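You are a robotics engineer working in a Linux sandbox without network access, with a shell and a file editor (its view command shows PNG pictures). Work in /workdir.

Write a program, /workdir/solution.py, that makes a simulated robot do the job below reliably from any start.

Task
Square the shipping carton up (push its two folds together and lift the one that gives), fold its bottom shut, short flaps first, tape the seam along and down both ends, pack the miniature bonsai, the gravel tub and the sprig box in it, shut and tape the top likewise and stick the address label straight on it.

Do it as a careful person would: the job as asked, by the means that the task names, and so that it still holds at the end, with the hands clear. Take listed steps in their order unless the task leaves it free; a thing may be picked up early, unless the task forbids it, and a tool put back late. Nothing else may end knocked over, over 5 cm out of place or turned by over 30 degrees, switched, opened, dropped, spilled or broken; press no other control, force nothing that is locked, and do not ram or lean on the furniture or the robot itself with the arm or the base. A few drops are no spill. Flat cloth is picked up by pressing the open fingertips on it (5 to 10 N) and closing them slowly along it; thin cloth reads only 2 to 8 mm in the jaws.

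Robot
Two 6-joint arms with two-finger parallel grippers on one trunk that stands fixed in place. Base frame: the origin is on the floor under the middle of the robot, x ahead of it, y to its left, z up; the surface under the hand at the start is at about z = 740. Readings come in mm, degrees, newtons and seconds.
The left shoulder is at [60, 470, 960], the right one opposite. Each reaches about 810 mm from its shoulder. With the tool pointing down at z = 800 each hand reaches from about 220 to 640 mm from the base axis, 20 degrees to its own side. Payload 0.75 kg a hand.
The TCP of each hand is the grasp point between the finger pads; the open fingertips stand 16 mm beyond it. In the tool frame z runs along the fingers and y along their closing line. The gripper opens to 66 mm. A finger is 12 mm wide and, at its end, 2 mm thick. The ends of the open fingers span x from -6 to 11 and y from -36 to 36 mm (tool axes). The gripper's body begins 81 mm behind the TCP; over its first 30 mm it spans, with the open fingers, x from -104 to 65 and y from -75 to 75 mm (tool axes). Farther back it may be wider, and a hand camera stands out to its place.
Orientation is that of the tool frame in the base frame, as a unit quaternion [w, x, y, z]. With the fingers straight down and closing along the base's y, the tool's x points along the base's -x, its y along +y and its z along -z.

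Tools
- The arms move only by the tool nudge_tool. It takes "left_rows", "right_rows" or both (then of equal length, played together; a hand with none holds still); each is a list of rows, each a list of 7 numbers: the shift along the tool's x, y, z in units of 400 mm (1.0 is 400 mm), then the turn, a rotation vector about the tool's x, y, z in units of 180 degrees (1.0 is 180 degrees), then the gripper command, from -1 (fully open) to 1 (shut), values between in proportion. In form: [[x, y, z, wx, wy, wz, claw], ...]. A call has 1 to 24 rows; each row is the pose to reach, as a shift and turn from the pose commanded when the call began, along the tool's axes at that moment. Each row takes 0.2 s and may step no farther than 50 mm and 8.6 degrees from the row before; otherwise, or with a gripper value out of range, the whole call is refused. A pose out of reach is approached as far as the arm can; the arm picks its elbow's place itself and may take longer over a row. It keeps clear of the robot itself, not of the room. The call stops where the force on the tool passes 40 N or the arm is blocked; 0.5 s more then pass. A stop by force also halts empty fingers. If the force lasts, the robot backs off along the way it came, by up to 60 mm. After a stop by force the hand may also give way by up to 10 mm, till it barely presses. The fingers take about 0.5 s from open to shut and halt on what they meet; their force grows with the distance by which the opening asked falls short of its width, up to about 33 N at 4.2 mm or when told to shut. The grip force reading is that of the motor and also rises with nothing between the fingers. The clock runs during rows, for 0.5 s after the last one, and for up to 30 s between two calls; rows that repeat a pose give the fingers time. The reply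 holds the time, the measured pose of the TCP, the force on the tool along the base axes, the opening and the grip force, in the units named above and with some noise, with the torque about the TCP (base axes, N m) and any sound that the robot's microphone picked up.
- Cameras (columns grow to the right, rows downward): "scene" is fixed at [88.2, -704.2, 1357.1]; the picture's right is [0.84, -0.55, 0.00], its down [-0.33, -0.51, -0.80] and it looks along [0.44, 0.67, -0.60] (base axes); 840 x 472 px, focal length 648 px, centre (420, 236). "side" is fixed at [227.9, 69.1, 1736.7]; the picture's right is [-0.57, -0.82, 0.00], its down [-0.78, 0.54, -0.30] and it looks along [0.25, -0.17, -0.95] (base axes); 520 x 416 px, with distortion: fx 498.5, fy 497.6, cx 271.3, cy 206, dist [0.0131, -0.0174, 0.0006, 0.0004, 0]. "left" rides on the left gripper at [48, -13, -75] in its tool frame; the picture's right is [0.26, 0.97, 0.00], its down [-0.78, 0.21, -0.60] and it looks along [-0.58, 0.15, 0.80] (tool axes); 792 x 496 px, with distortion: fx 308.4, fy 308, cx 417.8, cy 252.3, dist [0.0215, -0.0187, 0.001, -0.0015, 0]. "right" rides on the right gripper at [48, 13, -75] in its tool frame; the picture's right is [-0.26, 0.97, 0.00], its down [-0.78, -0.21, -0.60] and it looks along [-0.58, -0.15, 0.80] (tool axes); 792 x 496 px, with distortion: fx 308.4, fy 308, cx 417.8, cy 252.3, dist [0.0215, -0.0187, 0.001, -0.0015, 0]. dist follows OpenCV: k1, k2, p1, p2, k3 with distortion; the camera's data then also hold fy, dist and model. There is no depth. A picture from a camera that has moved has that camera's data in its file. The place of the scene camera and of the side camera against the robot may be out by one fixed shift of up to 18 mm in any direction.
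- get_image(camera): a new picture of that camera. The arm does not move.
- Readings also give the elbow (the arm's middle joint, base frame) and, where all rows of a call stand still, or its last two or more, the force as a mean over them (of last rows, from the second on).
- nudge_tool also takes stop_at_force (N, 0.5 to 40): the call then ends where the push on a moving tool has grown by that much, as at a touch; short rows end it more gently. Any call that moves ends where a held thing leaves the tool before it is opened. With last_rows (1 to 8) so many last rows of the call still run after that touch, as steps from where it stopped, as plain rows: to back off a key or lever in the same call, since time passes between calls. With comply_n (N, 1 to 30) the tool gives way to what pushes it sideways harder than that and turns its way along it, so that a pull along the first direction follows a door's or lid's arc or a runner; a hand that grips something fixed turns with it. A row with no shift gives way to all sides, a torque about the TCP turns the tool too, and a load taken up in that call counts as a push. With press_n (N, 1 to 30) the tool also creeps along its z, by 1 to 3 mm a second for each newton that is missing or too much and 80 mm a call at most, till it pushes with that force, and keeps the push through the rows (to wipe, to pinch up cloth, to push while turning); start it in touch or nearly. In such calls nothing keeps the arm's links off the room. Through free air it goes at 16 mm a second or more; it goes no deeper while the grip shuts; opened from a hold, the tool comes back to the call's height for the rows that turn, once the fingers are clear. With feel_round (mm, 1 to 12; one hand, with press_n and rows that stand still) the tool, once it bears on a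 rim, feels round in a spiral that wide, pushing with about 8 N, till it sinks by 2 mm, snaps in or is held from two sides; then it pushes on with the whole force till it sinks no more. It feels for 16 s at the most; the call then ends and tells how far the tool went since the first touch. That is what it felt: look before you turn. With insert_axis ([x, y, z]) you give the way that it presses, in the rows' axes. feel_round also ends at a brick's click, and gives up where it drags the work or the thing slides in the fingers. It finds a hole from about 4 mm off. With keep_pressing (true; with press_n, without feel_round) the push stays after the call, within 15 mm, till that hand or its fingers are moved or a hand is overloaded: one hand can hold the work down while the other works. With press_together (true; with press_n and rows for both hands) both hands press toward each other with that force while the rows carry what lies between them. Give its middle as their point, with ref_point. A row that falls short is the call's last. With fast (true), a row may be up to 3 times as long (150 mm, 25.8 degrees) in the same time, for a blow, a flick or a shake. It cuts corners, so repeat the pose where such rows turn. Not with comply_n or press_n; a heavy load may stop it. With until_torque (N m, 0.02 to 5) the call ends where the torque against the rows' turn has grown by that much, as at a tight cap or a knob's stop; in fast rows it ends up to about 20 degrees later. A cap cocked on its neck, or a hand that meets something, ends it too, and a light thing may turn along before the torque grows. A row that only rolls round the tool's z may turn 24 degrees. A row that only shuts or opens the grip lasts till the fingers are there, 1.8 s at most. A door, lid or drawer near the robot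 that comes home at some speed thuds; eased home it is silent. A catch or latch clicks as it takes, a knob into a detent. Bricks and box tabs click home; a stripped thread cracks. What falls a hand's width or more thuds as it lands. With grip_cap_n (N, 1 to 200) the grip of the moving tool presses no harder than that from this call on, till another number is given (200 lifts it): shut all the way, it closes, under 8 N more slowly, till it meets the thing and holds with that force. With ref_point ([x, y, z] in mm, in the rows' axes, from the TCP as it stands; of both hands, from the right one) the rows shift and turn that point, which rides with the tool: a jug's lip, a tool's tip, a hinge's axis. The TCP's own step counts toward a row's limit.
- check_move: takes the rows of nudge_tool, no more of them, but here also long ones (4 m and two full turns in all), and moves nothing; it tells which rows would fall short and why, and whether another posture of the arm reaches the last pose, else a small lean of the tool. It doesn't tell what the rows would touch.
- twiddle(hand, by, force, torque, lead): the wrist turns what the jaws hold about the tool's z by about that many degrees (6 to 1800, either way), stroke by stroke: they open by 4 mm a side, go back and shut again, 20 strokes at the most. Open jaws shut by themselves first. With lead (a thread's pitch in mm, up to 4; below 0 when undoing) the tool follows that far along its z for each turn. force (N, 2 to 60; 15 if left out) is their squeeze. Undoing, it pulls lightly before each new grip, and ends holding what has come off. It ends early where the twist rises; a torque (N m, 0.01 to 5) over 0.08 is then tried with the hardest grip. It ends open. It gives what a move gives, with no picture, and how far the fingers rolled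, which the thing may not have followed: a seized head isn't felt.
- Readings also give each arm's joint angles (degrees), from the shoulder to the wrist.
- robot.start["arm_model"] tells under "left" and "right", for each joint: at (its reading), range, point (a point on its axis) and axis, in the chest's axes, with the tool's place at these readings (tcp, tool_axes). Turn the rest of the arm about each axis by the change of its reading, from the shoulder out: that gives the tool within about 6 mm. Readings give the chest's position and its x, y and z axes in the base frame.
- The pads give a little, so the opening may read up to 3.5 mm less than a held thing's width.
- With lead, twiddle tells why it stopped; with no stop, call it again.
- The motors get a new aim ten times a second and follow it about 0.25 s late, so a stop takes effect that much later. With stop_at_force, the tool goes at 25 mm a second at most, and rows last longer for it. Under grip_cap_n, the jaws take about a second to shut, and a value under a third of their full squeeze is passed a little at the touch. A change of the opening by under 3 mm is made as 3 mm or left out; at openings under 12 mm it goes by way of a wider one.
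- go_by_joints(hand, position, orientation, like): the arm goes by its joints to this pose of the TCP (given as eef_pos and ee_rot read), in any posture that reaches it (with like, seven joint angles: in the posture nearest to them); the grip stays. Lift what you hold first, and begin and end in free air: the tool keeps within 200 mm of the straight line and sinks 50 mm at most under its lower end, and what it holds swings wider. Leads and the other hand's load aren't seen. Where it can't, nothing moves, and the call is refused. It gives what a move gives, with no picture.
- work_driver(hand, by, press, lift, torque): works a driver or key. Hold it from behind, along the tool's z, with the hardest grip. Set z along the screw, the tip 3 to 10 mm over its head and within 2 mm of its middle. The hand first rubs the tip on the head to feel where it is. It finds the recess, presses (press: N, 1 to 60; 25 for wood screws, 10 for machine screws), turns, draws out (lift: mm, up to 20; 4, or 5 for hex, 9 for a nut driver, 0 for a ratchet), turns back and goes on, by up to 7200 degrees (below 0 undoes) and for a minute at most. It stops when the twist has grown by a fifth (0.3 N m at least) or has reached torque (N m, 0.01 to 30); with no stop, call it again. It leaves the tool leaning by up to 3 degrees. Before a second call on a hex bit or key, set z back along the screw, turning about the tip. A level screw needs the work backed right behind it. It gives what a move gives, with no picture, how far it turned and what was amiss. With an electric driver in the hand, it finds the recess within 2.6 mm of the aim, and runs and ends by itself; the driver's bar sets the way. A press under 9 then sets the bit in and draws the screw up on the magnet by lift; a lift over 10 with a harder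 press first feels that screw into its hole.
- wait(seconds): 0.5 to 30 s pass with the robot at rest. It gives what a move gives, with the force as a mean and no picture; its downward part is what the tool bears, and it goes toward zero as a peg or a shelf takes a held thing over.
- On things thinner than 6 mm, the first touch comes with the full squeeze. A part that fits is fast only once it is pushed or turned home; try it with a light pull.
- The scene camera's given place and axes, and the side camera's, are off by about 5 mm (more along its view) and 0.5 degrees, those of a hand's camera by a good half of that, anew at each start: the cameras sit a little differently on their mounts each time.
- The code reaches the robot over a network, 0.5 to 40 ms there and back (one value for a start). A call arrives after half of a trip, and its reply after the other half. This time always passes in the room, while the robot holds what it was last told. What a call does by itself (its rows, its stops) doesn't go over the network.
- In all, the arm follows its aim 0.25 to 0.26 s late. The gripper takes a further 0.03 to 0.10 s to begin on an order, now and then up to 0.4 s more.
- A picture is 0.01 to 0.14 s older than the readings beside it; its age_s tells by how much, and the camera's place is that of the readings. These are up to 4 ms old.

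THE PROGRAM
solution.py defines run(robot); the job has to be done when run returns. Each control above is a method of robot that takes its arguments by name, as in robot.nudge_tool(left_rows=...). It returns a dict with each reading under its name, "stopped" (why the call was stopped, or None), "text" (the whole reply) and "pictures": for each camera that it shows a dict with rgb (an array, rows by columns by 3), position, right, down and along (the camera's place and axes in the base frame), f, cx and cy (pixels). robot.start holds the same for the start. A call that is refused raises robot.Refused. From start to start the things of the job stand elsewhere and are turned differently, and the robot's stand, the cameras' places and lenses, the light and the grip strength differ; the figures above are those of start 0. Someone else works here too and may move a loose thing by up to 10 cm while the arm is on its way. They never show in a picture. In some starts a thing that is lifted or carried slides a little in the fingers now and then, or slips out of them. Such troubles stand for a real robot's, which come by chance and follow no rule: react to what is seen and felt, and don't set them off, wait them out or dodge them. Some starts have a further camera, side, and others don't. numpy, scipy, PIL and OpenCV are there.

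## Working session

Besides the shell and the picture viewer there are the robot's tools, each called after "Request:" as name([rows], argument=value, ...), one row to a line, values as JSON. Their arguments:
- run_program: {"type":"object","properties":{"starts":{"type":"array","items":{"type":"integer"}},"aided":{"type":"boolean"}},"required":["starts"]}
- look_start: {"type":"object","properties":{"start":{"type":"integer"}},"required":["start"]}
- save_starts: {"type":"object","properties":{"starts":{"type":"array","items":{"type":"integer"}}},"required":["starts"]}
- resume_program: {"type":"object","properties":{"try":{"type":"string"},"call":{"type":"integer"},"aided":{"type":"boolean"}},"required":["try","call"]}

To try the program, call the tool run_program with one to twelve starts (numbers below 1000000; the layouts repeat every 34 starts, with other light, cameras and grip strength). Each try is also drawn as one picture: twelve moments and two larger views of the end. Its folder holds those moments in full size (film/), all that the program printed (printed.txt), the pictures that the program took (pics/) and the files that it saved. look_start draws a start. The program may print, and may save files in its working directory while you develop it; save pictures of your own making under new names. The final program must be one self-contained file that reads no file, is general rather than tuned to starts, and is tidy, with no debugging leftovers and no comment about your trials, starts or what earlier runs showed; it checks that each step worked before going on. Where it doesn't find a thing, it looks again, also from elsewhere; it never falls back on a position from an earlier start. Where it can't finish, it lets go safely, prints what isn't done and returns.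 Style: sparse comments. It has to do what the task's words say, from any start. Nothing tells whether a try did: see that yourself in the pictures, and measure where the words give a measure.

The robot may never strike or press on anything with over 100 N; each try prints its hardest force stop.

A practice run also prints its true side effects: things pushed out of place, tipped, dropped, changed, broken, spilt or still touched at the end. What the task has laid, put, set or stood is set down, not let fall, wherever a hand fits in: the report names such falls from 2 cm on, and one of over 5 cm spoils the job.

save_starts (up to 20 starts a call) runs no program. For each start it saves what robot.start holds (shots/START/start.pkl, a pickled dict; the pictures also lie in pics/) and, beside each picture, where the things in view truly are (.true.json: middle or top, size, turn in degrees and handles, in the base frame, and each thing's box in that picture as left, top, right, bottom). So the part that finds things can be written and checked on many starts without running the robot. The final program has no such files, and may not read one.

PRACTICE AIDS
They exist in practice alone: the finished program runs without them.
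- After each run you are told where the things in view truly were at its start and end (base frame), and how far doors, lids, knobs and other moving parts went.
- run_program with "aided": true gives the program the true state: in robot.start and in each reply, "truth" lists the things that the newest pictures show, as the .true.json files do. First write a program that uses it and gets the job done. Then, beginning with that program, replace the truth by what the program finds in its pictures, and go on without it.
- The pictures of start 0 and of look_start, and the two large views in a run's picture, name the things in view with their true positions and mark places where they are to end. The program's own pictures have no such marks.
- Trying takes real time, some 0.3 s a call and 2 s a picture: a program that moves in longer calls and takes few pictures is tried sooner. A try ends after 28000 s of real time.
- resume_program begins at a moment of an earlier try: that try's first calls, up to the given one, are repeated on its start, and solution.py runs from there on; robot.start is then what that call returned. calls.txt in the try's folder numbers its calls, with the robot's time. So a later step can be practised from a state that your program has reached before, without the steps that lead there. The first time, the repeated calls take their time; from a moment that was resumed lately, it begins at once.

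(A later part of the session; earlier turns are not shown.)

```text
truly, at the start (base frame, mm): shipping carton middle [409.0, -143.0, 742.0], turned -81.0 degrees; miniature bonsai middle [468.0, 251.0, 783.0], turned 105.0 degrees; shipping carton inside top [360.0, -150.0, 818.0], turned -81.0 degrees; gravel tub middle [618.0, 220.0, 771.0], turned 66.0 degrees; sprig box middle [481.0, 154.0, 757.0], turned -13.0 degrees; address label middle [660.0, 109.0, 815.0], turned -91.0 degrees; shipping carton left bottom flap middle [315.0, -121.0, 748.0], turned to 0.0 degrees (shut 90.0, open 0.0); shipping carton left wall middle [404.0, -108.0, 748.0], turned to 2.0 degrees (shut 90.0, open 0.0); shipping carton front bottom flap middle [316.0, -157.0, 742.0], turned to 0.0 degrees (shut 90.0, open 0.0); shipping carton left top flap middle [493.0, -94.0, 748.0], turned to 0.0 degrees (shut 90.0, open 0.0); shipping carton front top flap middle [502.0, -129.0, 742.0], turned to 0.0 degrees (shut 90.0, open 0.0); shipping carton back bottom flap middle [339.0, -305.0, 751.0], turned to 0.0 degrees (shut 90.0, open 0.0); shipping carton back wall middle [432.0, -291.0, 751.0], turned to 178.0 degrees (shut 90.0, open 0.0); shipping carton right bottom flap middle [348.0, -339.0, 744.0], turned to -0.0 degrees (shut 90.0, open 0.0); shipping carton right wall middle [437.0, -326.0, 744.0], turned to 2.0 degrees (shut 90.0, open 0.0); shipping carton back top flap middle [524.0, -277.0, 751.0], turned to 0.0 degrees (shut 90.0, open 0.0)
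truly, at the end (base frame, mm): shipping carton middle [424.0, -107.0, 797.0], turned -47.0 degrees; miniature bonsai middle [380.0, -169.0, 788.0], turned -83.0 degrees; gravel tub middle [424.0, -215.0, 778.0], turned 151.0 degrees; sprig box middle [326.0, -116.0, 765.0], turned -50.0 degrees; address label middle [353.0, -176.0, 855.0], turned -138.0 degrees; shipping carton right top flap middle [418.0, -214.0, 849.0], turned to 90.0 degrees (shut 90.0, open 0.0); shipping carton back top flap middle [340.0, -186.0, 853.0], turned to 90.3 degrees (shut 90.0, open 0.0); shipping carton back wall middle [312.0, -212.0, 797.0], turned to 90.6 degrees (shut 90.0, open 0.0); shipping carton right wall middle [444.0, -242.0, 797.0], turned to 89.4 degrees (shut 90.0, open 0.0); shipping carton front top flap middle [396.0, -133.0, 853.0], turned to 90.2 degrees (shut 90.0, open 0.0); red tape gun middle [512.0, -493.0, 769.0], turned -3.0 degrees; shipping carton left top flap middle [318.0, -105.0, 849.0], turned to 90.0 degrees (shut 90.0, open 0.0); shipping carton back bottom flap middle [340.0, -186.0, 742.0], turned to 90.0 degrees (shut 90.0, open 0.0); shipping carton front bottom flap middle [396.0, -133.0, 742.0], turned to 90.0 degrees (shut 90.0, open 0.0); shipping carton left wall middle [292.0, -77.0, 797.0], turned to 89.4 degrees (shut 90.0, open 0.0); shipping carton left bottom flap middle [318.0, -105.0, 745.0], turned to 89.7 degrees (shut 90.0, open 0.0)
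truly, parts that move: shipping carton left bottom flap turns from 90 (shut) to 0 (open) degrees: 0 at the start, 0 to 141.2 on the way, 89.7 at the end; shipping carton left wall turns from 90 (shut) to 0 (open) degrees: 2 at the start, 2 to 135 on the way, 89.4 at the end; shipping carton front bottom flap turns from 90 (shut) to 0 (open) degrees: 0 at the start, -3 to 90.3 on the way, 90 at the end; shipping carton left top flap turns from 90 (shut) to 0 (open) degrees: 0 at the start, 0 to 141.2 on the way, 90 at the end; shipping carton front top flap turns from 90 (shut) to 0 (open) degrees: 0 at the start, -45.1 to 90.3 on the way, 90.2 at the end; shipping carton back bottom flap turns from 90 (shut) to 0 (open) degrees: 0 at the start, -6.1 to 90.3 on the way, 90 at the end; shipping carton back wall turns from 90 (shut) to 0 (open) degrees: 178 at the start, 45 to 178 on the way, 90.6 at the end; shipping carton right bottom flap turns from 90 (shut) to 0 (open) degrees: -0 at the start, -2.5 to 141.1 on the way, 89.7 at the end

start 73: the program ran to its end; ended at 1417 s after 1142 calls; force stops 0; side effects: none; picture: runs/119_start73/film.png
truly, at the start (base frame, mm): shipping carton middle [497.0, -161.0, 742.0], turned -99.0 degrees; miniature bonsai middle [454.0, 189.0, 783.0], turned 51.0 degrees; shipping carton inside top [448.0, -153.0, 818.0], turned -99.0 degrees; gravel tub middle [326.0, 96.0, 771.0], turned 68.0 degrees; sprig box middle [446.0, 62.0, 757.0], turned 128.0 degrees; address label middle [578.0, 71.0, 815.0], turned -73.0 degrees; shipping carton left bottom flap middle [414.0, -112.0, 748.0], turned to 0.0 degrees (shut 90.0, open 0.0); shipping carton front bottom flap middle [404.0, -146.0, 742.0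], turned to 0.0 degrees (shut 90.0, open 0.0); shipping carton back bottom flap middle [381.0, -294.0, 751.0], turned to 0.0 degrees (shut 90.0, open 0.0); shipping carton left wall middle [503.0, -127.0, 748.0], turned to 2.0 degrees (shut 90.0, open 0.0); shipping carton right bottom flap middle [379.0, -330.0, 744.0], turned to -0.0 degrees (shut 90.0, open 0.0); shipping carton back wall middle [473.0, -309.0, 751.0], turned to 178.0 degrees (shut 90.0, open 0.0); label feeder middle [603.0, 79.0, 777.0], turned -73.0 degrees; shipping carton right wall middle [468.0, -344.0, 744.0], turned to 2.0 degrees (shut 90.0, open 0.0); shipping carton left top flap middle [591.0, -141.0, 748.0], turned to 0.0 degrees (shut 90.0, open 0.0); shipping carton front top flap middle [590.0, -176.0, 742.0], turned to 0.0 degrees (shut 90.0, open 0.0)
truly, at the end (base frame, mm): miniature bonsai middle [381.0, -172.0, 788.0], turned -131.0 degrees; shipping carton inside top [373.0, -164.0, 748.0], turned -49.0 degrees; gravel tub middle [426.0, -223.0, 778.0], turned -148.0 degrees; sprig box middle [332.0, -121.0, 765.0], turned 128.0 degrees; address label middle [356.0, -176.0, 855.0], turned -140.0 degrees; shipping carton right top flap middle [421.0, -221.0, 849.0], turned to 90.0 degrees (shut 90.0, open 0.0); shipping carton back top flap middle [344.0, -190.0, 853.0], turned to 90.3 degrees (shut 90.0, open 0.0); shipping carton back wall middle [315.0, -215.0, 797.0], turned to 90.6 degrees (shut 90.0, open 0.0); shipping carton right wall middle [446.0, -249.0, 797.0], turned to 89.4 degrees (shut 90.0, open 0.0); red tape gun middle [449.0, -511.0, 769.0], turned -1.0 degrees; shipping carton front top flap middle [402.0, -139.0, 853.0], turned to 90.2 degrees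 (shut 90.0, open 0.0); shipping carton left top flap middle [325.0, -109.0, 849.0], turned to 90.0 degrees (shut 90.0, open 0.0); shipping carton back bottom flap middle [344.0, -190.0, 742.0], turned to 90.0 degrees (shut 90.0, open 0.0); shipping carton front bottom flap middle [402.0, -139.0, 742.0], turned to 90.0 degrees (shut 90.0, open 0.0); shipping carton left wall middle [300.0, -80.0, 797.0], turned to 89.4 degrees (shut 90.0, open 0.0); shipping carton left bottom flap middle [325.0, -109.0, 745.0], turned to 89.7 degrees (shut 90.0, open 0.0)
truly, parts that move: shipping carton left bottom flap turns from 90 (shut) to 0 (open) degrees: 0 at the start, 0 to 141.4 on the way, 89.7 at the end; shipping carton front bottom flap turns from 90 (shut) to 0 (open) degrees: 0 at the start, -3.8 to 90.3 on the way, 90 at the end; shipping carton back bottom flap turns from 90 (shut) to 0 (open) degrees: 0 at the start, -6.7 to 90.3 on the way, 90 at the end; shipping carton left wall turns from 90 (shut) to 0 (open) degrees: 2 at the start, 2 to 135 on the way, 89.4 at the end; shipping carton right bottom flap turns from 90 (shut) to 0 (open) degrees: -0 at the start, -2.2 to 141.1 on the way, 89.7 at the end; shipping carton back wall turns from 90 (shut) to 0 (open) degrees: 178 at the start, 45 to 178 on the way, 90.6 at the end; shipping carton right wall turns from 90 (shut) to 0 (open) degrees: 2 at the start, 2 to 135 on the way, 89.4 at the end; shipping carton left top flap turns from 90 (shut) to 0 (open) degrees: 0 at the start, 0 to 141.3 on the way, 90 at the end

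start 76: the program ran to its end; ended at 1802 s after 1362 calls; force stops 0; side effects: none; picture: runs/119_start76/film.png
truly, at the start (base frame, mm): shipping carton middle [420.0, -167.0, 742.0], turned -91.0 degrees; miniature bonsai middle [497.0, 27.0, 783.0], turned -38.0 degrees; shipping carton inside top [371.0, -167.0, 818.0], turned -91.0 degrees; gravel tub middle [311.0, -4.0, 771.0], turned -116.0 degrees; sprig box middle [421.0, 232.0, 757.0], turned 98.0 degrees; address label middle [531.0, 196.0, 815.0], turned -62.0 degrees; label feeder middle [554.0, 209.0, 777.0], turned -62.0 degrees; shipping carton left bottom flap middle [331.0, -131.0, 748.0], turned to 0.0 degrees (shut 90.0, open 0.0); shipping carton back bottom flap middle [325.0, -316.0, 751.0], turned to 0.0 degrees (shut 90.0, open 0.0); shipping carton left wall middle [421.0, -132.0, 748.0], turned to 2.0 degrees (shut 90.0, open 0.0); shipping carton front bottom flap middle [327.0, -166.0, 742.0], turned to 0.0 degrees (shut 90.0, open 0.0); shipping carton back wall middle [419.0, -317.0, 751.0], turned to 178.0 degrees (shut 90.0, open 0.0); shipping carton right wall middle [418.0, -353.0, 744.0], turned to 2.0 degrees (shut 90.0, open 0.0); shipping carton left top flap middle [511.0, -133.0, 748.0], turned to 0.0 degrees (shut 90.0, open 0.0); shipping carton back top flap middle [513.0, -318.0, 751.0], turned to 0.0 degrees (shut 90.0, open 0.0); shipping carton front top flap middle [514.0, -169.0, 742.0], turned to 0.0 degrees (shut 90.0, open 0.0)
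truly, at the end (base frame, mm): shipping carton middle [427.0, -113.0, 797.0], turned -47.0 degrees; miniature bonsai middle [378.0, -174.0, 786.0], turned 148.0 degrees; shipping carton inside top [370.0, -165.0, 748.0], turned -47.0 degrees; gravel tub middle [424.0, -224.0, 778.0], turned 68.0 degrees; sprig box middle [326.0, -123.0, 765.0], turned 130.0 degrees; address label middle [353.0, -179.0, 855.0], turned -138.0 degrees; shipping carton right top flap middle [420.0, -220.0, 849.0], turned to 89.9 degrees (shut 90.0, open 0.0); shipping carton back top flap middle [343.0, -192.0, 853.0], turned to 90.2 degrees (shut 90.0, open 0.0); shipping carton back wall middle [315.0, -218.0, 797.0], turned to 90.5 degrees (shut 90.0, open 0.0); shipping carton right wall middle [446.0, -248.0, 797.0], turned to 89.5 degrees (shut 90.0, open 0.0); shipping carton front top flap middle [399.0, -139.0, 853.0], turned to 90.2 degrees (shut 90.0, open 0.0); shipping carton left top flap middle [321.0, -111.0, 849.0], turned to 89.9 degrees (shut 90.0, open 0.0); shipping carton back bottom flap middle [343.0, -192.0, 742.0], turned to 90.0 degrees (shut 90.0, open 0.0); label feeder middle [554.0, 209.0, 777.0], turned -62.0 degrees; shipping carton front bottom flap middle [399.0, -139.0, 742.0], turned to 90.0 degrees (shut 90.0, open 0.0); shipping carton left wall middle [295.0, -83.0, 797.0], turned to 89.5 degrees (shut 90.0, open 0.0)
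truly, parts that move: shipping carton left bottom flap turns from 90 (shut) to 0 (open) degrees: 0 at the start, 0 to 141.2 on the way, 89.7 at the end; shipping carton back bottom flap turns from 90 (shut) to 0 (open) degrees: 0 at the start, -5.9 to 90.3 on the way, 90 at the end; shipping carton left wall turns from 90 (shut) to 0 (open) degrees: 2 at the start, 2 to 134.1 on the way, 89.5 at the end; shipping carton front bottom flap turns from 90 (shut) to 0 (open) degrees: 0 at the start, -3.9 to 90.3 on the way, 90 at the end; shipping carton back wall turns from 90 (shut) to 0 (open) degrees: 178 at the start, 45.9 to 178 on the way, 90.5 at the end; shipping carton right wall turns from 90 (shut) to 0 (open) degrees: 2 at the start, 2 to 134.1 on the way, 89.5 at the end; shipping carton left top flap turns from 90 (shut) to 0 (open) degrees: 0 at the start, 0 to 141.1 on the way, 89.9 at the end; shipping carton back top flap turns from 90 (shut) to 0 (open) degrees: 0 at the start, -45.3 to 90.3 on the way, 90.2 at the end

start 99: the program ran to its end; ended at 1499 s after 1375 calls; force stops 0; side effects: none; picture: runs/119_start99/film.png
truly, at the start (base frame, mm): miniature bonsai middle [559.0, 266.0, 783.0], turned 58.0 degrees; shipping carton inside top [460.0, -138.0, 818.0], turned -102.0 degrees; gravel tub middle [400.0, 53.0, 771.0], turned 128.0 degrees; sprig box middle [517.0, 74.0, 757.0], turned -148.0 degrees; address label middle [674.0, 162.0, 815.0], turned -81.0 degrees; shipping carton left bottom flap middle [428.0, -95.0, 748.0], turned to 0.0 degrees (shut 90.0, open 0.0); shipping carton front bottom flap middle [417.0, -128.0, 742.0], turned to 0.0 degrees (shut 90.0, open 0.0); shipping carton back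 bottom flap middle [386.0, -275.0, 751.0], turned to 0.0 degrees (shut 90.0, open 0.0); shipping carton left wall middle [516.0, -114.0, 748.0], turned to 2.0 degrees (shut 90.0, open 0.0); shipping carton right bottom flap middle [382.0, -310.0, 744.0], turned to -0.0 degrees (shut 90.0, open 0.0); shipping carton back wall middle [478.0, -295.0, 751.0], turned to 178.0 degrees (shut 90.0, open 0.0); shipping carton right wall middle [470.0, -329.0, 744.0], turned to 2.0 degrees (shut 90.0, open 0.0); shipping carton left top flap middle [604.0, -132.0, 748.0], turned to 0.0 degrees (shut 90.0, open 0.0); shipping carton front top flap middle [601.0, -168.0, 742.0], turned to 0.0 degrees (shut 90.0, open 0.0); shipping carton back top flap middle [570.0, -314.0, 751.0], turned to 0.0 degrees (shut 90.0, open 0.0); shipping carton right top flap middle [558.0, -348.0, 744.0], turned to -0.0 degrees (shut 90.0, open 0.0)
truly, at the end (base frame, mm): shipping carton middle [492.0, -116.0, 797.0], turned -47.0 degrees; miniature bonsai middle [447.0, -176.0, 788.0], turned -135.0 degrees; shipping carton inside top [436.0, -168.0, 748.0], turned -47.0 degrees; gravel tub middle [489.0, -224.0, 778.0], turned -40.0 degrees; sprig box middle [394.0, -121.0, 765.0], turned 130.0 degrees; address label middle [420.0, -183.0, 855.0], turned -138.0 degrees; shipping carton back top flap middle [408.0, -195.0, 853.0], turned to 90.3 degrees (shut 90.0, open 0.0); shipping carton right top flap middle [486.0, -223.0, 849.0], turned to 90.0 degrees (shut 90.0, open 0.0); shipping carton back wall middle [380.0, -221.0, 797.0], turned to 90.6 degrees (shut 90.0, open 0.0); shipping carton right wall middle [512.0, -251.0, 797.0], turned to 89.4 degrees (shut 90.0, open 0.0);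 shipping carton front top flap middle [464.0, -141.0, 853.0], turned to 90.2 degrees (shut 90.0, open 0.0); shipping carton left top flap middle [387.0, -114.0, 849.0], turned to 90.0 degrees (shut 90.0, open 0.0); shipping carton back bottom flap middle [408.0, -195.0, 742.0], turned to 90.0 degrees (shut 90.0, open 0.0); red tape gun middle [592.0, -514.0, 769.0], turned 4.0 degrees; shipping carton left wall middle [361.0, -86.0, 797.0], turned to 89.4 degrees (shut 90.0, open 0.0); shipping carton left bottom flap middle [387.0, -114.0, 745.0], turned to 89.7 degrees (shut 90.0, open 0.0)
truly, parts that move: shipping carton left bottom flap turns from 90 (shut) to 0 (open) degrees: 0 at the start, 0 to 140.9 on the way, 89.7 at the end; shipping carton front bottom flap turns from 90 (shut) to 0 (open) degrees: 0 at the start, -4.1 to 90.3 on the way, 90 at the end; shipping carton back bottom flap turns from 90 (shut) to 0 (open) degrees: 0 at the start, -5.3 to 90.3 on the way, 90 at the end; shipping carton left wall turns from 90 (shut) to 0 (open) degrees: 2 at the start, 2 to 132.8 on the way, 89.4 at the end; shipping carton right bottom flap turns from 90 (shut) to 0 (open) degrees: -0 at the start, -1.3 to 140.9 on the way, 89.7 at the end; shipping carton back wall turns from 90 (shut) to 0 (open) degrees: 178 at the start, 47.2 to 178 on the way, 90.6 at the end; shipping carton right wall turns from 90 (shut) to 0 (open) degrees: 2 at the start, 2 to 132.8 on the way, 89.4 at the end; shipping carton left top flap turns from 90 (shut) to 0 (open) degrees: 0 at the start, 0 to 141.1 on the way, 90 at the end
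```

```bash
cd /workdir && cp -r src bak/src_0250 && ./out 119 'Trouble|^[a-z_]+:[0-9]|review|Not done|right gun' 150 | awk '!s[$0]++' | head -150
```

```text
# runs/119_start68
# runs/119_start69
Trouble in the step "make room for the carton": the bonsai does not go down
make_room:874 set_down:813
116 review <425,-90,-95.0 s2.0L 0,0,0,0> 88 |T 
Trouble in the step "open the carton": the carton does not look as it should
open_tube:1115 pry:1093 track:656
341 review <523,-92,-94.5 s1.8L 0,0,0,0> 85 |T 
Trouble in the step "open the carton": there is no room for the carton
open_tube:1114 bring_flat:1068 station:750
363 review <523,-92,-94.5 s2.0L 0,0,0,0> 89 |T 
385 review <524,-92,-94.6 s1.8L 0,0,0,0> 89 |T 
407 review <524,-92,-94.6 s2.0L 0,0,0,0> 89 |T 
Not done: open the carton, stand it up, square it, fold the bottom flaps, tape the bottom, put the tape gun back, turn the carton over, spread the top
# runs/119_start70
Trouble in the step "make room for the carton": stopped in row 7 (right hand): the held thing left the tool; the commanded pose is now the measured on
make_room:874 play:204 check:214
117 review <454,-104,-89.9 s2.2L 0,0,0,0> 95 |T 
Trouble in the step "tape the bottom": stopped in row 14 (right hand): the held thing left the tool; the commanded pose is now the measured one
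tape:1476 lay_tape:1297 travel:294 play:204 check:214
440 review <376,-167,-49.1 s87.2 90,91,54,52> 94 |T 374,-168 y-49 t90 kb53 fb53 ft2 lb89 lw87 rb89
Trouble in the step "tape the bottom": stopped in row 6 (right hand): the held thing left the tool; the commanded pose is now the measured one
tape:1476 take_gun:1180 move:221 play:204 check:214
505 review <373,-164,-49.2 s87.1 90,91,54,52> 93 |T 370,-166 y-49 t90 kb53 fb53 ft1 lb89 lw87 rb89
513 right gun tape gun 568,-517,118 466,-506,9.8
Trouble in the step "put the tape gun back": stopped in row 5 (right hand): the held thing left the tool; the commanded pose is now the measured one
put_gun:1186 travel:294 play:204 check:214
735 review <369,-160,-48.1 s87.2 95,95,90,85> 92 |T 366,-161 y-48 t90 kb90 fb90 ft1 lb90 lw88 rb90
744 right gun tape gun 631,-494,101 466,-506,9.8
Trouble in the step "put the tape gun back": stopped in row 4 (right hand): the held thing left the tool; the commanded pose is now the measured one
put_gun:1185 take_gun:1180 move:221 play:204 check:214
798 review <369,-160,-48.2 s87.1 95,95,82,95> 92 |T 366,-161 y-48 t90 kb90 fb90 ft1 lb90 lw88 rb90
Trouble in the step "pack the items": stopped in row 7 (left hand): the held thing left the tool; the commanded pose is now the measured one
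pack_all:1407 pack:1397 move:221 play:204 check:214
949 review <357,102,-99.9 s92.7B 1,0.3,-20,-21> 97 |T 354,101 y-100 t90 kt-20 ft-20 lw88
# runs/119_start71
# runs/119_start72
Trouble in the step "tape the top": stopped in row 8 (right hand): the held thing left the tool; the commanded pose is now the measured one
877 review <376,-170,-48.5 s90.6B 90,90,54,54> 95 |T 373,-168 y-48 t90 kt52 ft53 lt88 lw89 rt88
# runs/119_start73
Trouble in the step "tape the bottom": stopped in row 7 (right hand): the held thing left the tool; the commanded pose is now the measured one
405 review <379,-173,-49.2 s87.3 90,90,54,54> 94 |T 373,-170 y-49 t90 kb53 fb53 ft2 lb89 lw87 rb89
Trouble in the step "pack the items": the gravel tub has slipped out
719 review <344,54,-100.2 s92.7B 0.8,-0.2,-21,-21> 96 |T 338,57 y-100 t90 kt-20 ft-21 lt1 lw87
# runs/119_start76
tape:1476 lay_tape:1298 move:221 play:204 check:214
406 review <404,-180,-50.6 s87.4 90,90,54,53> 91 |T 399,-180 y-51 t90 kb53 fb53 ft2 lb89 lw88 rb89 rt-1
433 right gun overturned gun 630,-587,161 510,-568,10.1
466 right gun overturned gun 514,-548,10.6 514,-548,10.6
Trouble in the step "pack the items": stopped in row 5 (left hand): the held thing left the tool; the commanded pose is now the measured one
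819 review <376,27,-80.3 s92.6B 1,1.4,-20,-18.9> 93 |T 447,44 y-80 t90 kt-20 ft-20 lw88 rt-1
Trouble in the step "put the tape gun back again": stopped in row 14 (right hand): the held thing left the tool; the commanded pose is now the measure
1188 review <376,-167,-47.1 s90.0B 95,95,85,95> 91 |T 371,-166 y-47 t90 kt90 ft90 lt90 lw90 rt90
1206 right gun gun on its roll 649,-583,88 569,-580,88
1223 right gun overturned gun 600,-585,93 510,-568,10.1
1256 right gun overturned gun 508,-565,10.3 508,-565,10.3
# runs/119_start88
# runs/119_start90
Trouble in the step "open the carton": a pose was out of reach
open_tube:1114 bring_flat:1071 shove:912 move:221 play:204 check:214
138 review <344,-159,-97.2 s1.8L 0,0,0,0> 100 |T lw2
159 review <344,-159,-97.2 s1.8L 0,0,0,0> 100 |T lw2
180 review <344,-159,-97.2 s1.8L 0,0,0,0> 99 |T lw2
201 review <344,-159,-97.2 s1.8L 0,0,0,0> 100 |T lw2
# runs/119_start92
Trouble in the step "make room for the carton": stopped in row 3 (left hand): the held thing left the tool; the commanded pose is now the measured one
101 review <404,-144,-79.4 s1.9L 0,0,0,0> 98 |T 405,-145 y-79 t0 lw2
Trouble in the step "tape the bottom": the tape did not take
tape:1476 lay_tape:1300
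627 review <411,-172,-37.5 s87.9 95,95,90,86> 93 |T 412,-174 y-37 t90 kb90 fb90 ft1 lb90 lw88 rb90
Trouble in the step "pack the items": stopped in row 10 (left hand): the held thing left the tool; the commanded pose is now the measured one
pack_all:1407 pack:1397 play:204 check:214
1011 review <378,70,-95.0 s92.3B 1.3,-0.9,-21,-21> 96 |T 379,70 y-95 t90 kt-21 ft-21 lt1 lw88 rt-1
1069 review <378,71,-95.1 s92.2B 1.4,-0.8,-21,-21> 95 |T 379,70 y-95 t90 kt-21 ft-21 lt1 lw88 rt-1
# runs/119_start94
408 review <379,-172,-48.9 s87.8 90,90,54,55> 93 |T 388,-174 y-49 t90 kb53 fb53 ft2 lb88 lw88 rb88
Trouble in the step "pack the items": the sprig box has slipped out
734 review <359,39,-94.5 s92.3B 1.4,-0.4,-20,-19.9> 95 |T 368,36 y-94 t90 kt-20 ft-20 lw87
Trouble in the step "tape the top": stopped in row 6 (right hand): the held thing left the tool; the commanded pose is now the measured one
1008 review <367,-189,-40.9 s90.6B 90,90,51,52> 98 |T 376,-192 y-41 t90 kt51 ft52 lt88 lw90 rt87
Trouble in the step "stick the label on": stopped in row 3 (right hand): the force on the tool passed its limit at 40 N (the readings are from after t
stick_label:1446 within_reach:990 carry_caged:1332 move_both:223 play:204 check:214
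1235 review <366,-186,-36.3 s90.7B 95,95,94,89> 93 |T 374,-188 y-36 t90 kt90 ft90 lt90 lw90 rt90
Trouble in the step "stick the label on": stopped in row 15 (right hand): the force on the tool passed its limit at 40 N (the readings are from after 
stick_label:1446 within_reach:990 carry_caged:1331 approach:763 go:758 travel:294 play:204 check:214
1270 review <366,-186,-36.3 s90.8B 95,95,94,90> 93 |T 374,-188 y-36 t90 kt90 ft90 lt90 lw90 rt90
Trouble in the step "stick the label on": stopped in row 1 (right hand): the force on the tool passed its limit at 43 N (the readings are from after t
stick_label:1446 within_reach:990 carry_caged:1331 approach:764 settle:235 play:204 check:214
1305 review <365,-186,-36.3 s90.7B 95,95,90,90> 96 |T 374,-188 y-36 t90 kt90 ft90 lt90 lw90 rt90
1340 review <365,-186,-36.3 s90.7B 95,95,94,89> 94 |T 374,-188 y-36 t90 kt90 ft90 lt90 lw90 rt90
Not done: stick the label on
# runs/119_start99
Trouble in the step "tape the bottom": the tape does not hold the flaps
tape:1476 lay_tape:1307
613 review <442,-161,-46.4 s87.9 95,95,76,95> 93 |T 446,-159 y-46 t90 kb90 fb90 ft1 lb90 lw88 rb90
```

```bash
cd /workdir && cat src/f_clear.py
```

```text
#: Making room
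PACKING={'sprig box':(0,36,20),'gravel tub':(21,58,0),'bonsai':(2,34,0)}
CARRYING={'sprig box':24,'gravel tub':45,'bonsai':28}
GYRATION=100.
ROLLED={'gravel tub on its side':14,'bonsai on its side':-15}
def grasp_pose(place,style,back=0.):
    turn,lean,height,offset=style; head=place[2]+turn; R=orient(head,90+lean)
    return spot(place,height)+level(head)*offset-R[:,2]*back,R
def grasp_styles(hand,name,place,packing=False):
    """Ways to take an item (turn, lean, height, offset), the most natural first."""
    natural=bearing(spot(place)-shoulder(hand))-place[2]
    item=KIND[name]; turns=sorted((0,180) if item=='sprig box' else range(0,360,20),key=lambda turn:abs(wrap(turn-natural)))
    ways=[(lean,CARRYING[item],offset) for offset in((0,24,-24) if item=='sprig box' else(0,)) for lean in(0,-20,20,-35,35,-48,42)]
    return [(turn,*way) for way in([PACKING[item]] if packing else ways) for turn in turns]
def grasp_move(hand,name,place,packing=False): return Move(hand,lambda _,style:[grasp_pose(place,style,back) for back in(95,0)],grasp_styles(hand,name,place,packing),66,(name,),2)
def parking_line(rig): return min(310,rig.ground[:,1].max()-30)
def best_grasp(rig,hand,name,place,beside=None):
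    """How well an item can be taken now, or later with the open carton standing that far beside the parking line."""
    return grasp_move(hand,name,place,bool(beside)).best(rig,Carton(375,parking_line(rig)-beside,-90,closed_below=True).but(front=-20,back=-20) if beside else rig.carton)[0]
def carrying(place,goal,style,lift):
    n=int(max(norm((goal-place)[:2])/35,abs(goal[2]-place[2])/7))+2
    return [above(grasp_pose(place+(goal-place)*t,style),lift) for t in np.linspace(0,1,n)]
def take(rig,hand,name,plan):
    """Takes hold of an item. plan gives the style, and whatever goes with it, for the item's place; that is returned."""
    rig.astray.add(KIND[name]); place,planned=close_in(rig,hand,name,plan,lambda place,planned:[grasp_pose(place,planned[0],back) for back in(95,0)],66); style=planned[0]
    DBG('take',name,place,TRUE(KIND[name]),style); rig.move(hand,*grasp_pose(place,style,60)); rig.move(hand,*grasp_pose(place,style),step=15); rig.settle(hand,tolerance=1.5)
    rig.grip([hand],0,6,10); DBG('opening',rig[hand].opening)
    if not -12<rig[hand].opening-2*THINGS[name].bounds[0][1][1]<6: rig.grip([hand],66); raise Trouble(f'the {name} was missed')
    del rig.things[name]; rig[hand].hold(name,(0,0,25,45)); rig[hand].exert(UP); rig[hand].taken_at=rig[hand].aim
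    return planned
def set_down(rig,hand,pose):
    rig.move(hand,*above(pose,4),step=15); rig[hand].exert(); rig.move(hand,*above(pose,-2))
    if rig[hand].miss[2]>12: raise Trouble(f'the {rig[hand].held} does not go down')
    rig.grip([hand],66); rig.astray.discard(KIND[rig[hand].held]); rig[hand].hold(None)
def put_back(rig,hand):
    name,pose=rig[hand].held,rig[hand].taken_at
    rig.travel(hand,above(pose,110),None,[pose]); set_down(rig,hand,pose); note(rig,name,rig.places[name]); rig.withdraw(**{hand:-pose[1][:,2]*95})
def standing_up(rig,hand,name,place):
    """A leaning grasp of an item on its side, the rating of that plan, and the pose, leaning the other way, that stands it up."""
    options=[]
    for (turn,lean,after),way,heading in product(((180,-50,40),(0,40,-50)),(0,25,-25),(0,30,-30,60,-60,90,-90,135,-135,180)):
        style=(turn,lean,26,ROLLED[name]*cos(turn)); goal=place+np.r_[level(place[2])[:2]*way,heading]; upright=(turn,after,CARRYING[KIND[name]],0)
        rating=min(rig.rate(hand,[grasp_pose(*at,back) for back in(95,0)],66,(name,'table'),6) for at in((place,style),(goal,upright)))
        options.append((style,rating,grasp_pose(goal,upright)))
    return max(options,key=lambda option:option[1])
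def stand_item(rig,name):
    """Stands an item up that has fallen over."""
    hand=max(HANDS,key=lambda hand:standing_up(rig,hand,name,rig.places[name])[1]); arm=rig[hand]
    _,_,arm.taken_at=take(rig,hand,name,partial(standing_up,rig,hand,name))
    arm.held=KIND[name]; rig.places[arm.held]=np.r_[arm.taken_at[0][:2],0]; rig.shift(hand,UP*50,step=20); put_back(rig,hand)
def supposing(rig,name,place=(0,0,0)):
    """The scene as it would be with an item in another place, or gone."""
    other=copy(rig); other.things,other.places=dict(rig.things),dict(rig.places); note(other,name,place)
    return other
def readiness(rig,name): return min(0,best_grasp(rig,'left',name,rig.places[name],290)-3)
def parking(rig,hand,name,place):
    """The style of grasp, a good place out of the way and the height for carrying an item there. The right hand only passes items on."""
    others=[thing for other,thing in rig.things.items() if other!=name]; length,width,_=THINGS[name].bounds[0][1]; skip=(name,'table')
    def room(points): return np.min([block_gap(thing,points) for thing in others],0)
    line=parking_line(rig) if hand=='left' else 70; points=rig.ground[(room(rig.ground+UP*9)>width+12)&(rig.ground[:,1]>=line-120)]
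    cost=norm(points-spot(place),axis=1)+6*np.maximum(80-room(points+UP*9),0)+5*np.maximum(line-points[:,1],0)*(hand=='left')+400*(points[:,1]<line-70)
    least=min(5,best_grasp(rig,hand,name,place)); move=grasp_move(hand,name,place); points=points[np.argsort(cost)]; footprint=patch(-length,length,-width,width,9,12)
    styles=[style for style in move.styles if move.rate(rig,rig.carton,style)>=least]; near=(0,30,-30,60,-60)
    spared={other:readiness(supposing(rig,name),other) for other in items_out(rig) if other!=name and rig.places[other][1]>line-120}
    usual=product((245,290),[7],points[:120],near,[styles[:3]]); unusual=product([290],[4],points[::3],(*near,90,-90),[styles[:10]])
    for beside,enough,point,turn,styles in(*usual,*unusual):
        swing=bearing(point-shoulder(hand))-bearing(spot(place)-shoulder(hand)); goal=np.array([*point[:2],place[2]+swing+turn])
        if room(footprint@rz(goal[2]).T+point).min()<8 or best_grasp(rig,'left',name,goal,beside*(hand=='left'))<enough: continue
        if any(readiness(supposing(rig,name,goal),other)<at_best for other,at_best in spared.items()): continue
        lift=20 if room(np.linspace(spot(place,20),point+UP*20,20))[2:].min()>=np.hypot(length,width) else 105
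        for style in styles:
            if rig.rate(hand,carrying(place,goal,style,lift)[::3]+[grasp_pose(goal,style,back) for back in(0,95)],66,skip)>=least-2: return style,goal,lift
    raise Trouble(f'there is no place for the {name}')
def next_to_park(rig,names):
    """The hand and the item to move now: one of those named, or a neighbour that hems it in."""
    def ease(job): return min(1,best_grasp(rig,*job,rig.places[job[1]]))
    jobs=list(product(HANDS,names)); most=max(map(ease,jobs))
    if most<-2:
        gain={name:max(best_grasp(supposing(rig,name),*job,rig.places[job[1]]) for job in jobs)-most for name in items_out(rig)}
        jobs+=[(hand,name) for name in sorted(gain,key=gain.get,reverse=True) for hand in HANDS if gain[name]>2]
    for hand,name in sorted(jobs,key=ease,reverse=True):
        with suppress(Trouble):
            if ease((hand,name))>-12 and parking(rig,hand,name,rig.places[name]): return hand,name
    raise Trouble(f'there is no way to move the {names[0]} aside')
def make_room(rig):
    """Moves the items to the left, the largest first, away from where the carton is worked on."""
    parked=[]
    for _ in range(8):
        items=sorted(items_out(rig),key=lambda name:(KIND[name]!='sprig box',-rig.places[name][1]))
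        names=[name for name in items if name not in parked and rig.places[name][1]<parking_line(rig)-15 or readiness(rig,name)<0]
        if not names: return
        hand,name=next_to_park(rig,names)
        style,goal,lift=take(rig,hand,name,partial(parking,rig,hand,name))
        path=carrying(rig.places[name],goal,style,lift); rig.move(hand,*path[0],step=20); rig.play({hand:path}); set_down(rig,hand,grasp_pose(goal,style))
        note(rig,name,goal); rig.move(hand,*grasp_pose(goal,style,95),step=25); parked+=[name]*(hand=='left'); DBG('parked',name,goal,lift)
    raise Trouble('the items are still in the way')
def shoved(carton,side,length,turn,t=1.):
    """The flat carton part way through a push along one of its axes."""
    head=carton.head+turn*t; x,y,_=carton.at(75,0,0)+level(carton.head+side+turn*t/2)*length*t-level(head)*75
    return carton.but(x=x,y=y,head=head)
def shoving(carton,side,length,turn,style):
    """Open fingertips push an edge, as far off its middle as the turn calls for, or press on top and drag."""
    on_top,*angles=style
    def pose(t,back=0.):
        now=shoved(carton,side,length,turn,t); head=now.head+side; depth=(136 if side%180 else 188)+back
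        if on_top: return by_tip(now.at(75,0,12+back),orient(now.head+105,*angles))
        return by_tip(now.at(75,0,4.5)-level(head)*depth-level(head+90)*GYRATION**2*np.radians(turn)/length,orient(head,*angles))
    return [above(pose(0,14),55),pose(0,14),*(pose(t) for t in np.linspace(0,1,int(length/12)+3)),pose(1,14),above(pose(1,14),55)]
def shove_plans(carton,goal):
    """Sequences of one or two pushes (side, length, turn) that bring the flat carton to its goal, best first."""
    way=goal.at(75,0,0)-carton.at(75,0,0); wanted=goal.head-carton.head; plans=[]
    for side,corner,share in product((0,90,180,270),(90,-90),(1,.5,0)):
        sides,turns=(side,side+corner),(wanted*share,wanted*(1-share)); state=carton; plan=[]
        lengths=np.linalg.solve(np.array([level(carton.head+sides[k]+(turns[0]+wanted*k)/2)[:2] for k in(0,1)]).T,way[:2])
        for push,length,turn in zip(sides,lengths,turns):
            plan=plan+[(push,max(length,8,GYRATION**2*np.radians(abs(turn))/(135 if push%180 else 85)),turn)]; state=shoved(state,*plan[-1])
            if apart(state,goal)<min(16,apart(carton,goal)-6): plans.append((apart(state,goal)+8*len(plan),plan))
    return [plan for _,plan in sorted(plans)]
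def shover(rig,carton,push,may_drag):
    """The move for a push, if a hand can make it and the carton meets nothing on its way."""
    if min(footing(rig,shoved(carton,*push,t)) for t in(.3,.6,1))<min(0,footing(rig,carton)): return None
    ways=product((False,True) if may_drag and abs(push[2])<4 else(False,),HANDS[::-1])
    moves=(Move(hand,lambda carton,style:shoving(carton,*push,style)[::2],list(product((on_top,),(80,65,95,50,110),(0,180))),66) for on_top,hand in ways)
    return next((move for move in moves if move.best(rig,carton)[0]>=2),None)
def first_push(rig,may_drag,goal):
    """The first push of a feasible way to the goal, and its move."""
    for push,*later in shove_plans(rig.carton,goal):
        move=shover(rig,rig.carton,push,may_drag)
        if move and(not later or shover(rig,shoved(rig.carton,*push),later[0],may_drag)): return push,move
def shove(rig,push,move):
    hand=move.hand; carton,style=approach(rig,move); path=shoving(carton,*push,style); DBG('shove',hand,push,style,shoved(carton,*push))
    rig.move(hand,*path[1],step=25); rig.settle(hand,tolerance=2); rig[hand].exert(-UP*7*style[0])
    rig.play({hand:rig[hand].line(*path[2],step=5)+path[3:-2]}); rig.settle(hand,tolerance=2,tries=2); rig[hand].exert()
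    rig.play({hand:path[-2:]}); expect(rig,shoved(carton,*push)); track(rig,(hand,))
```

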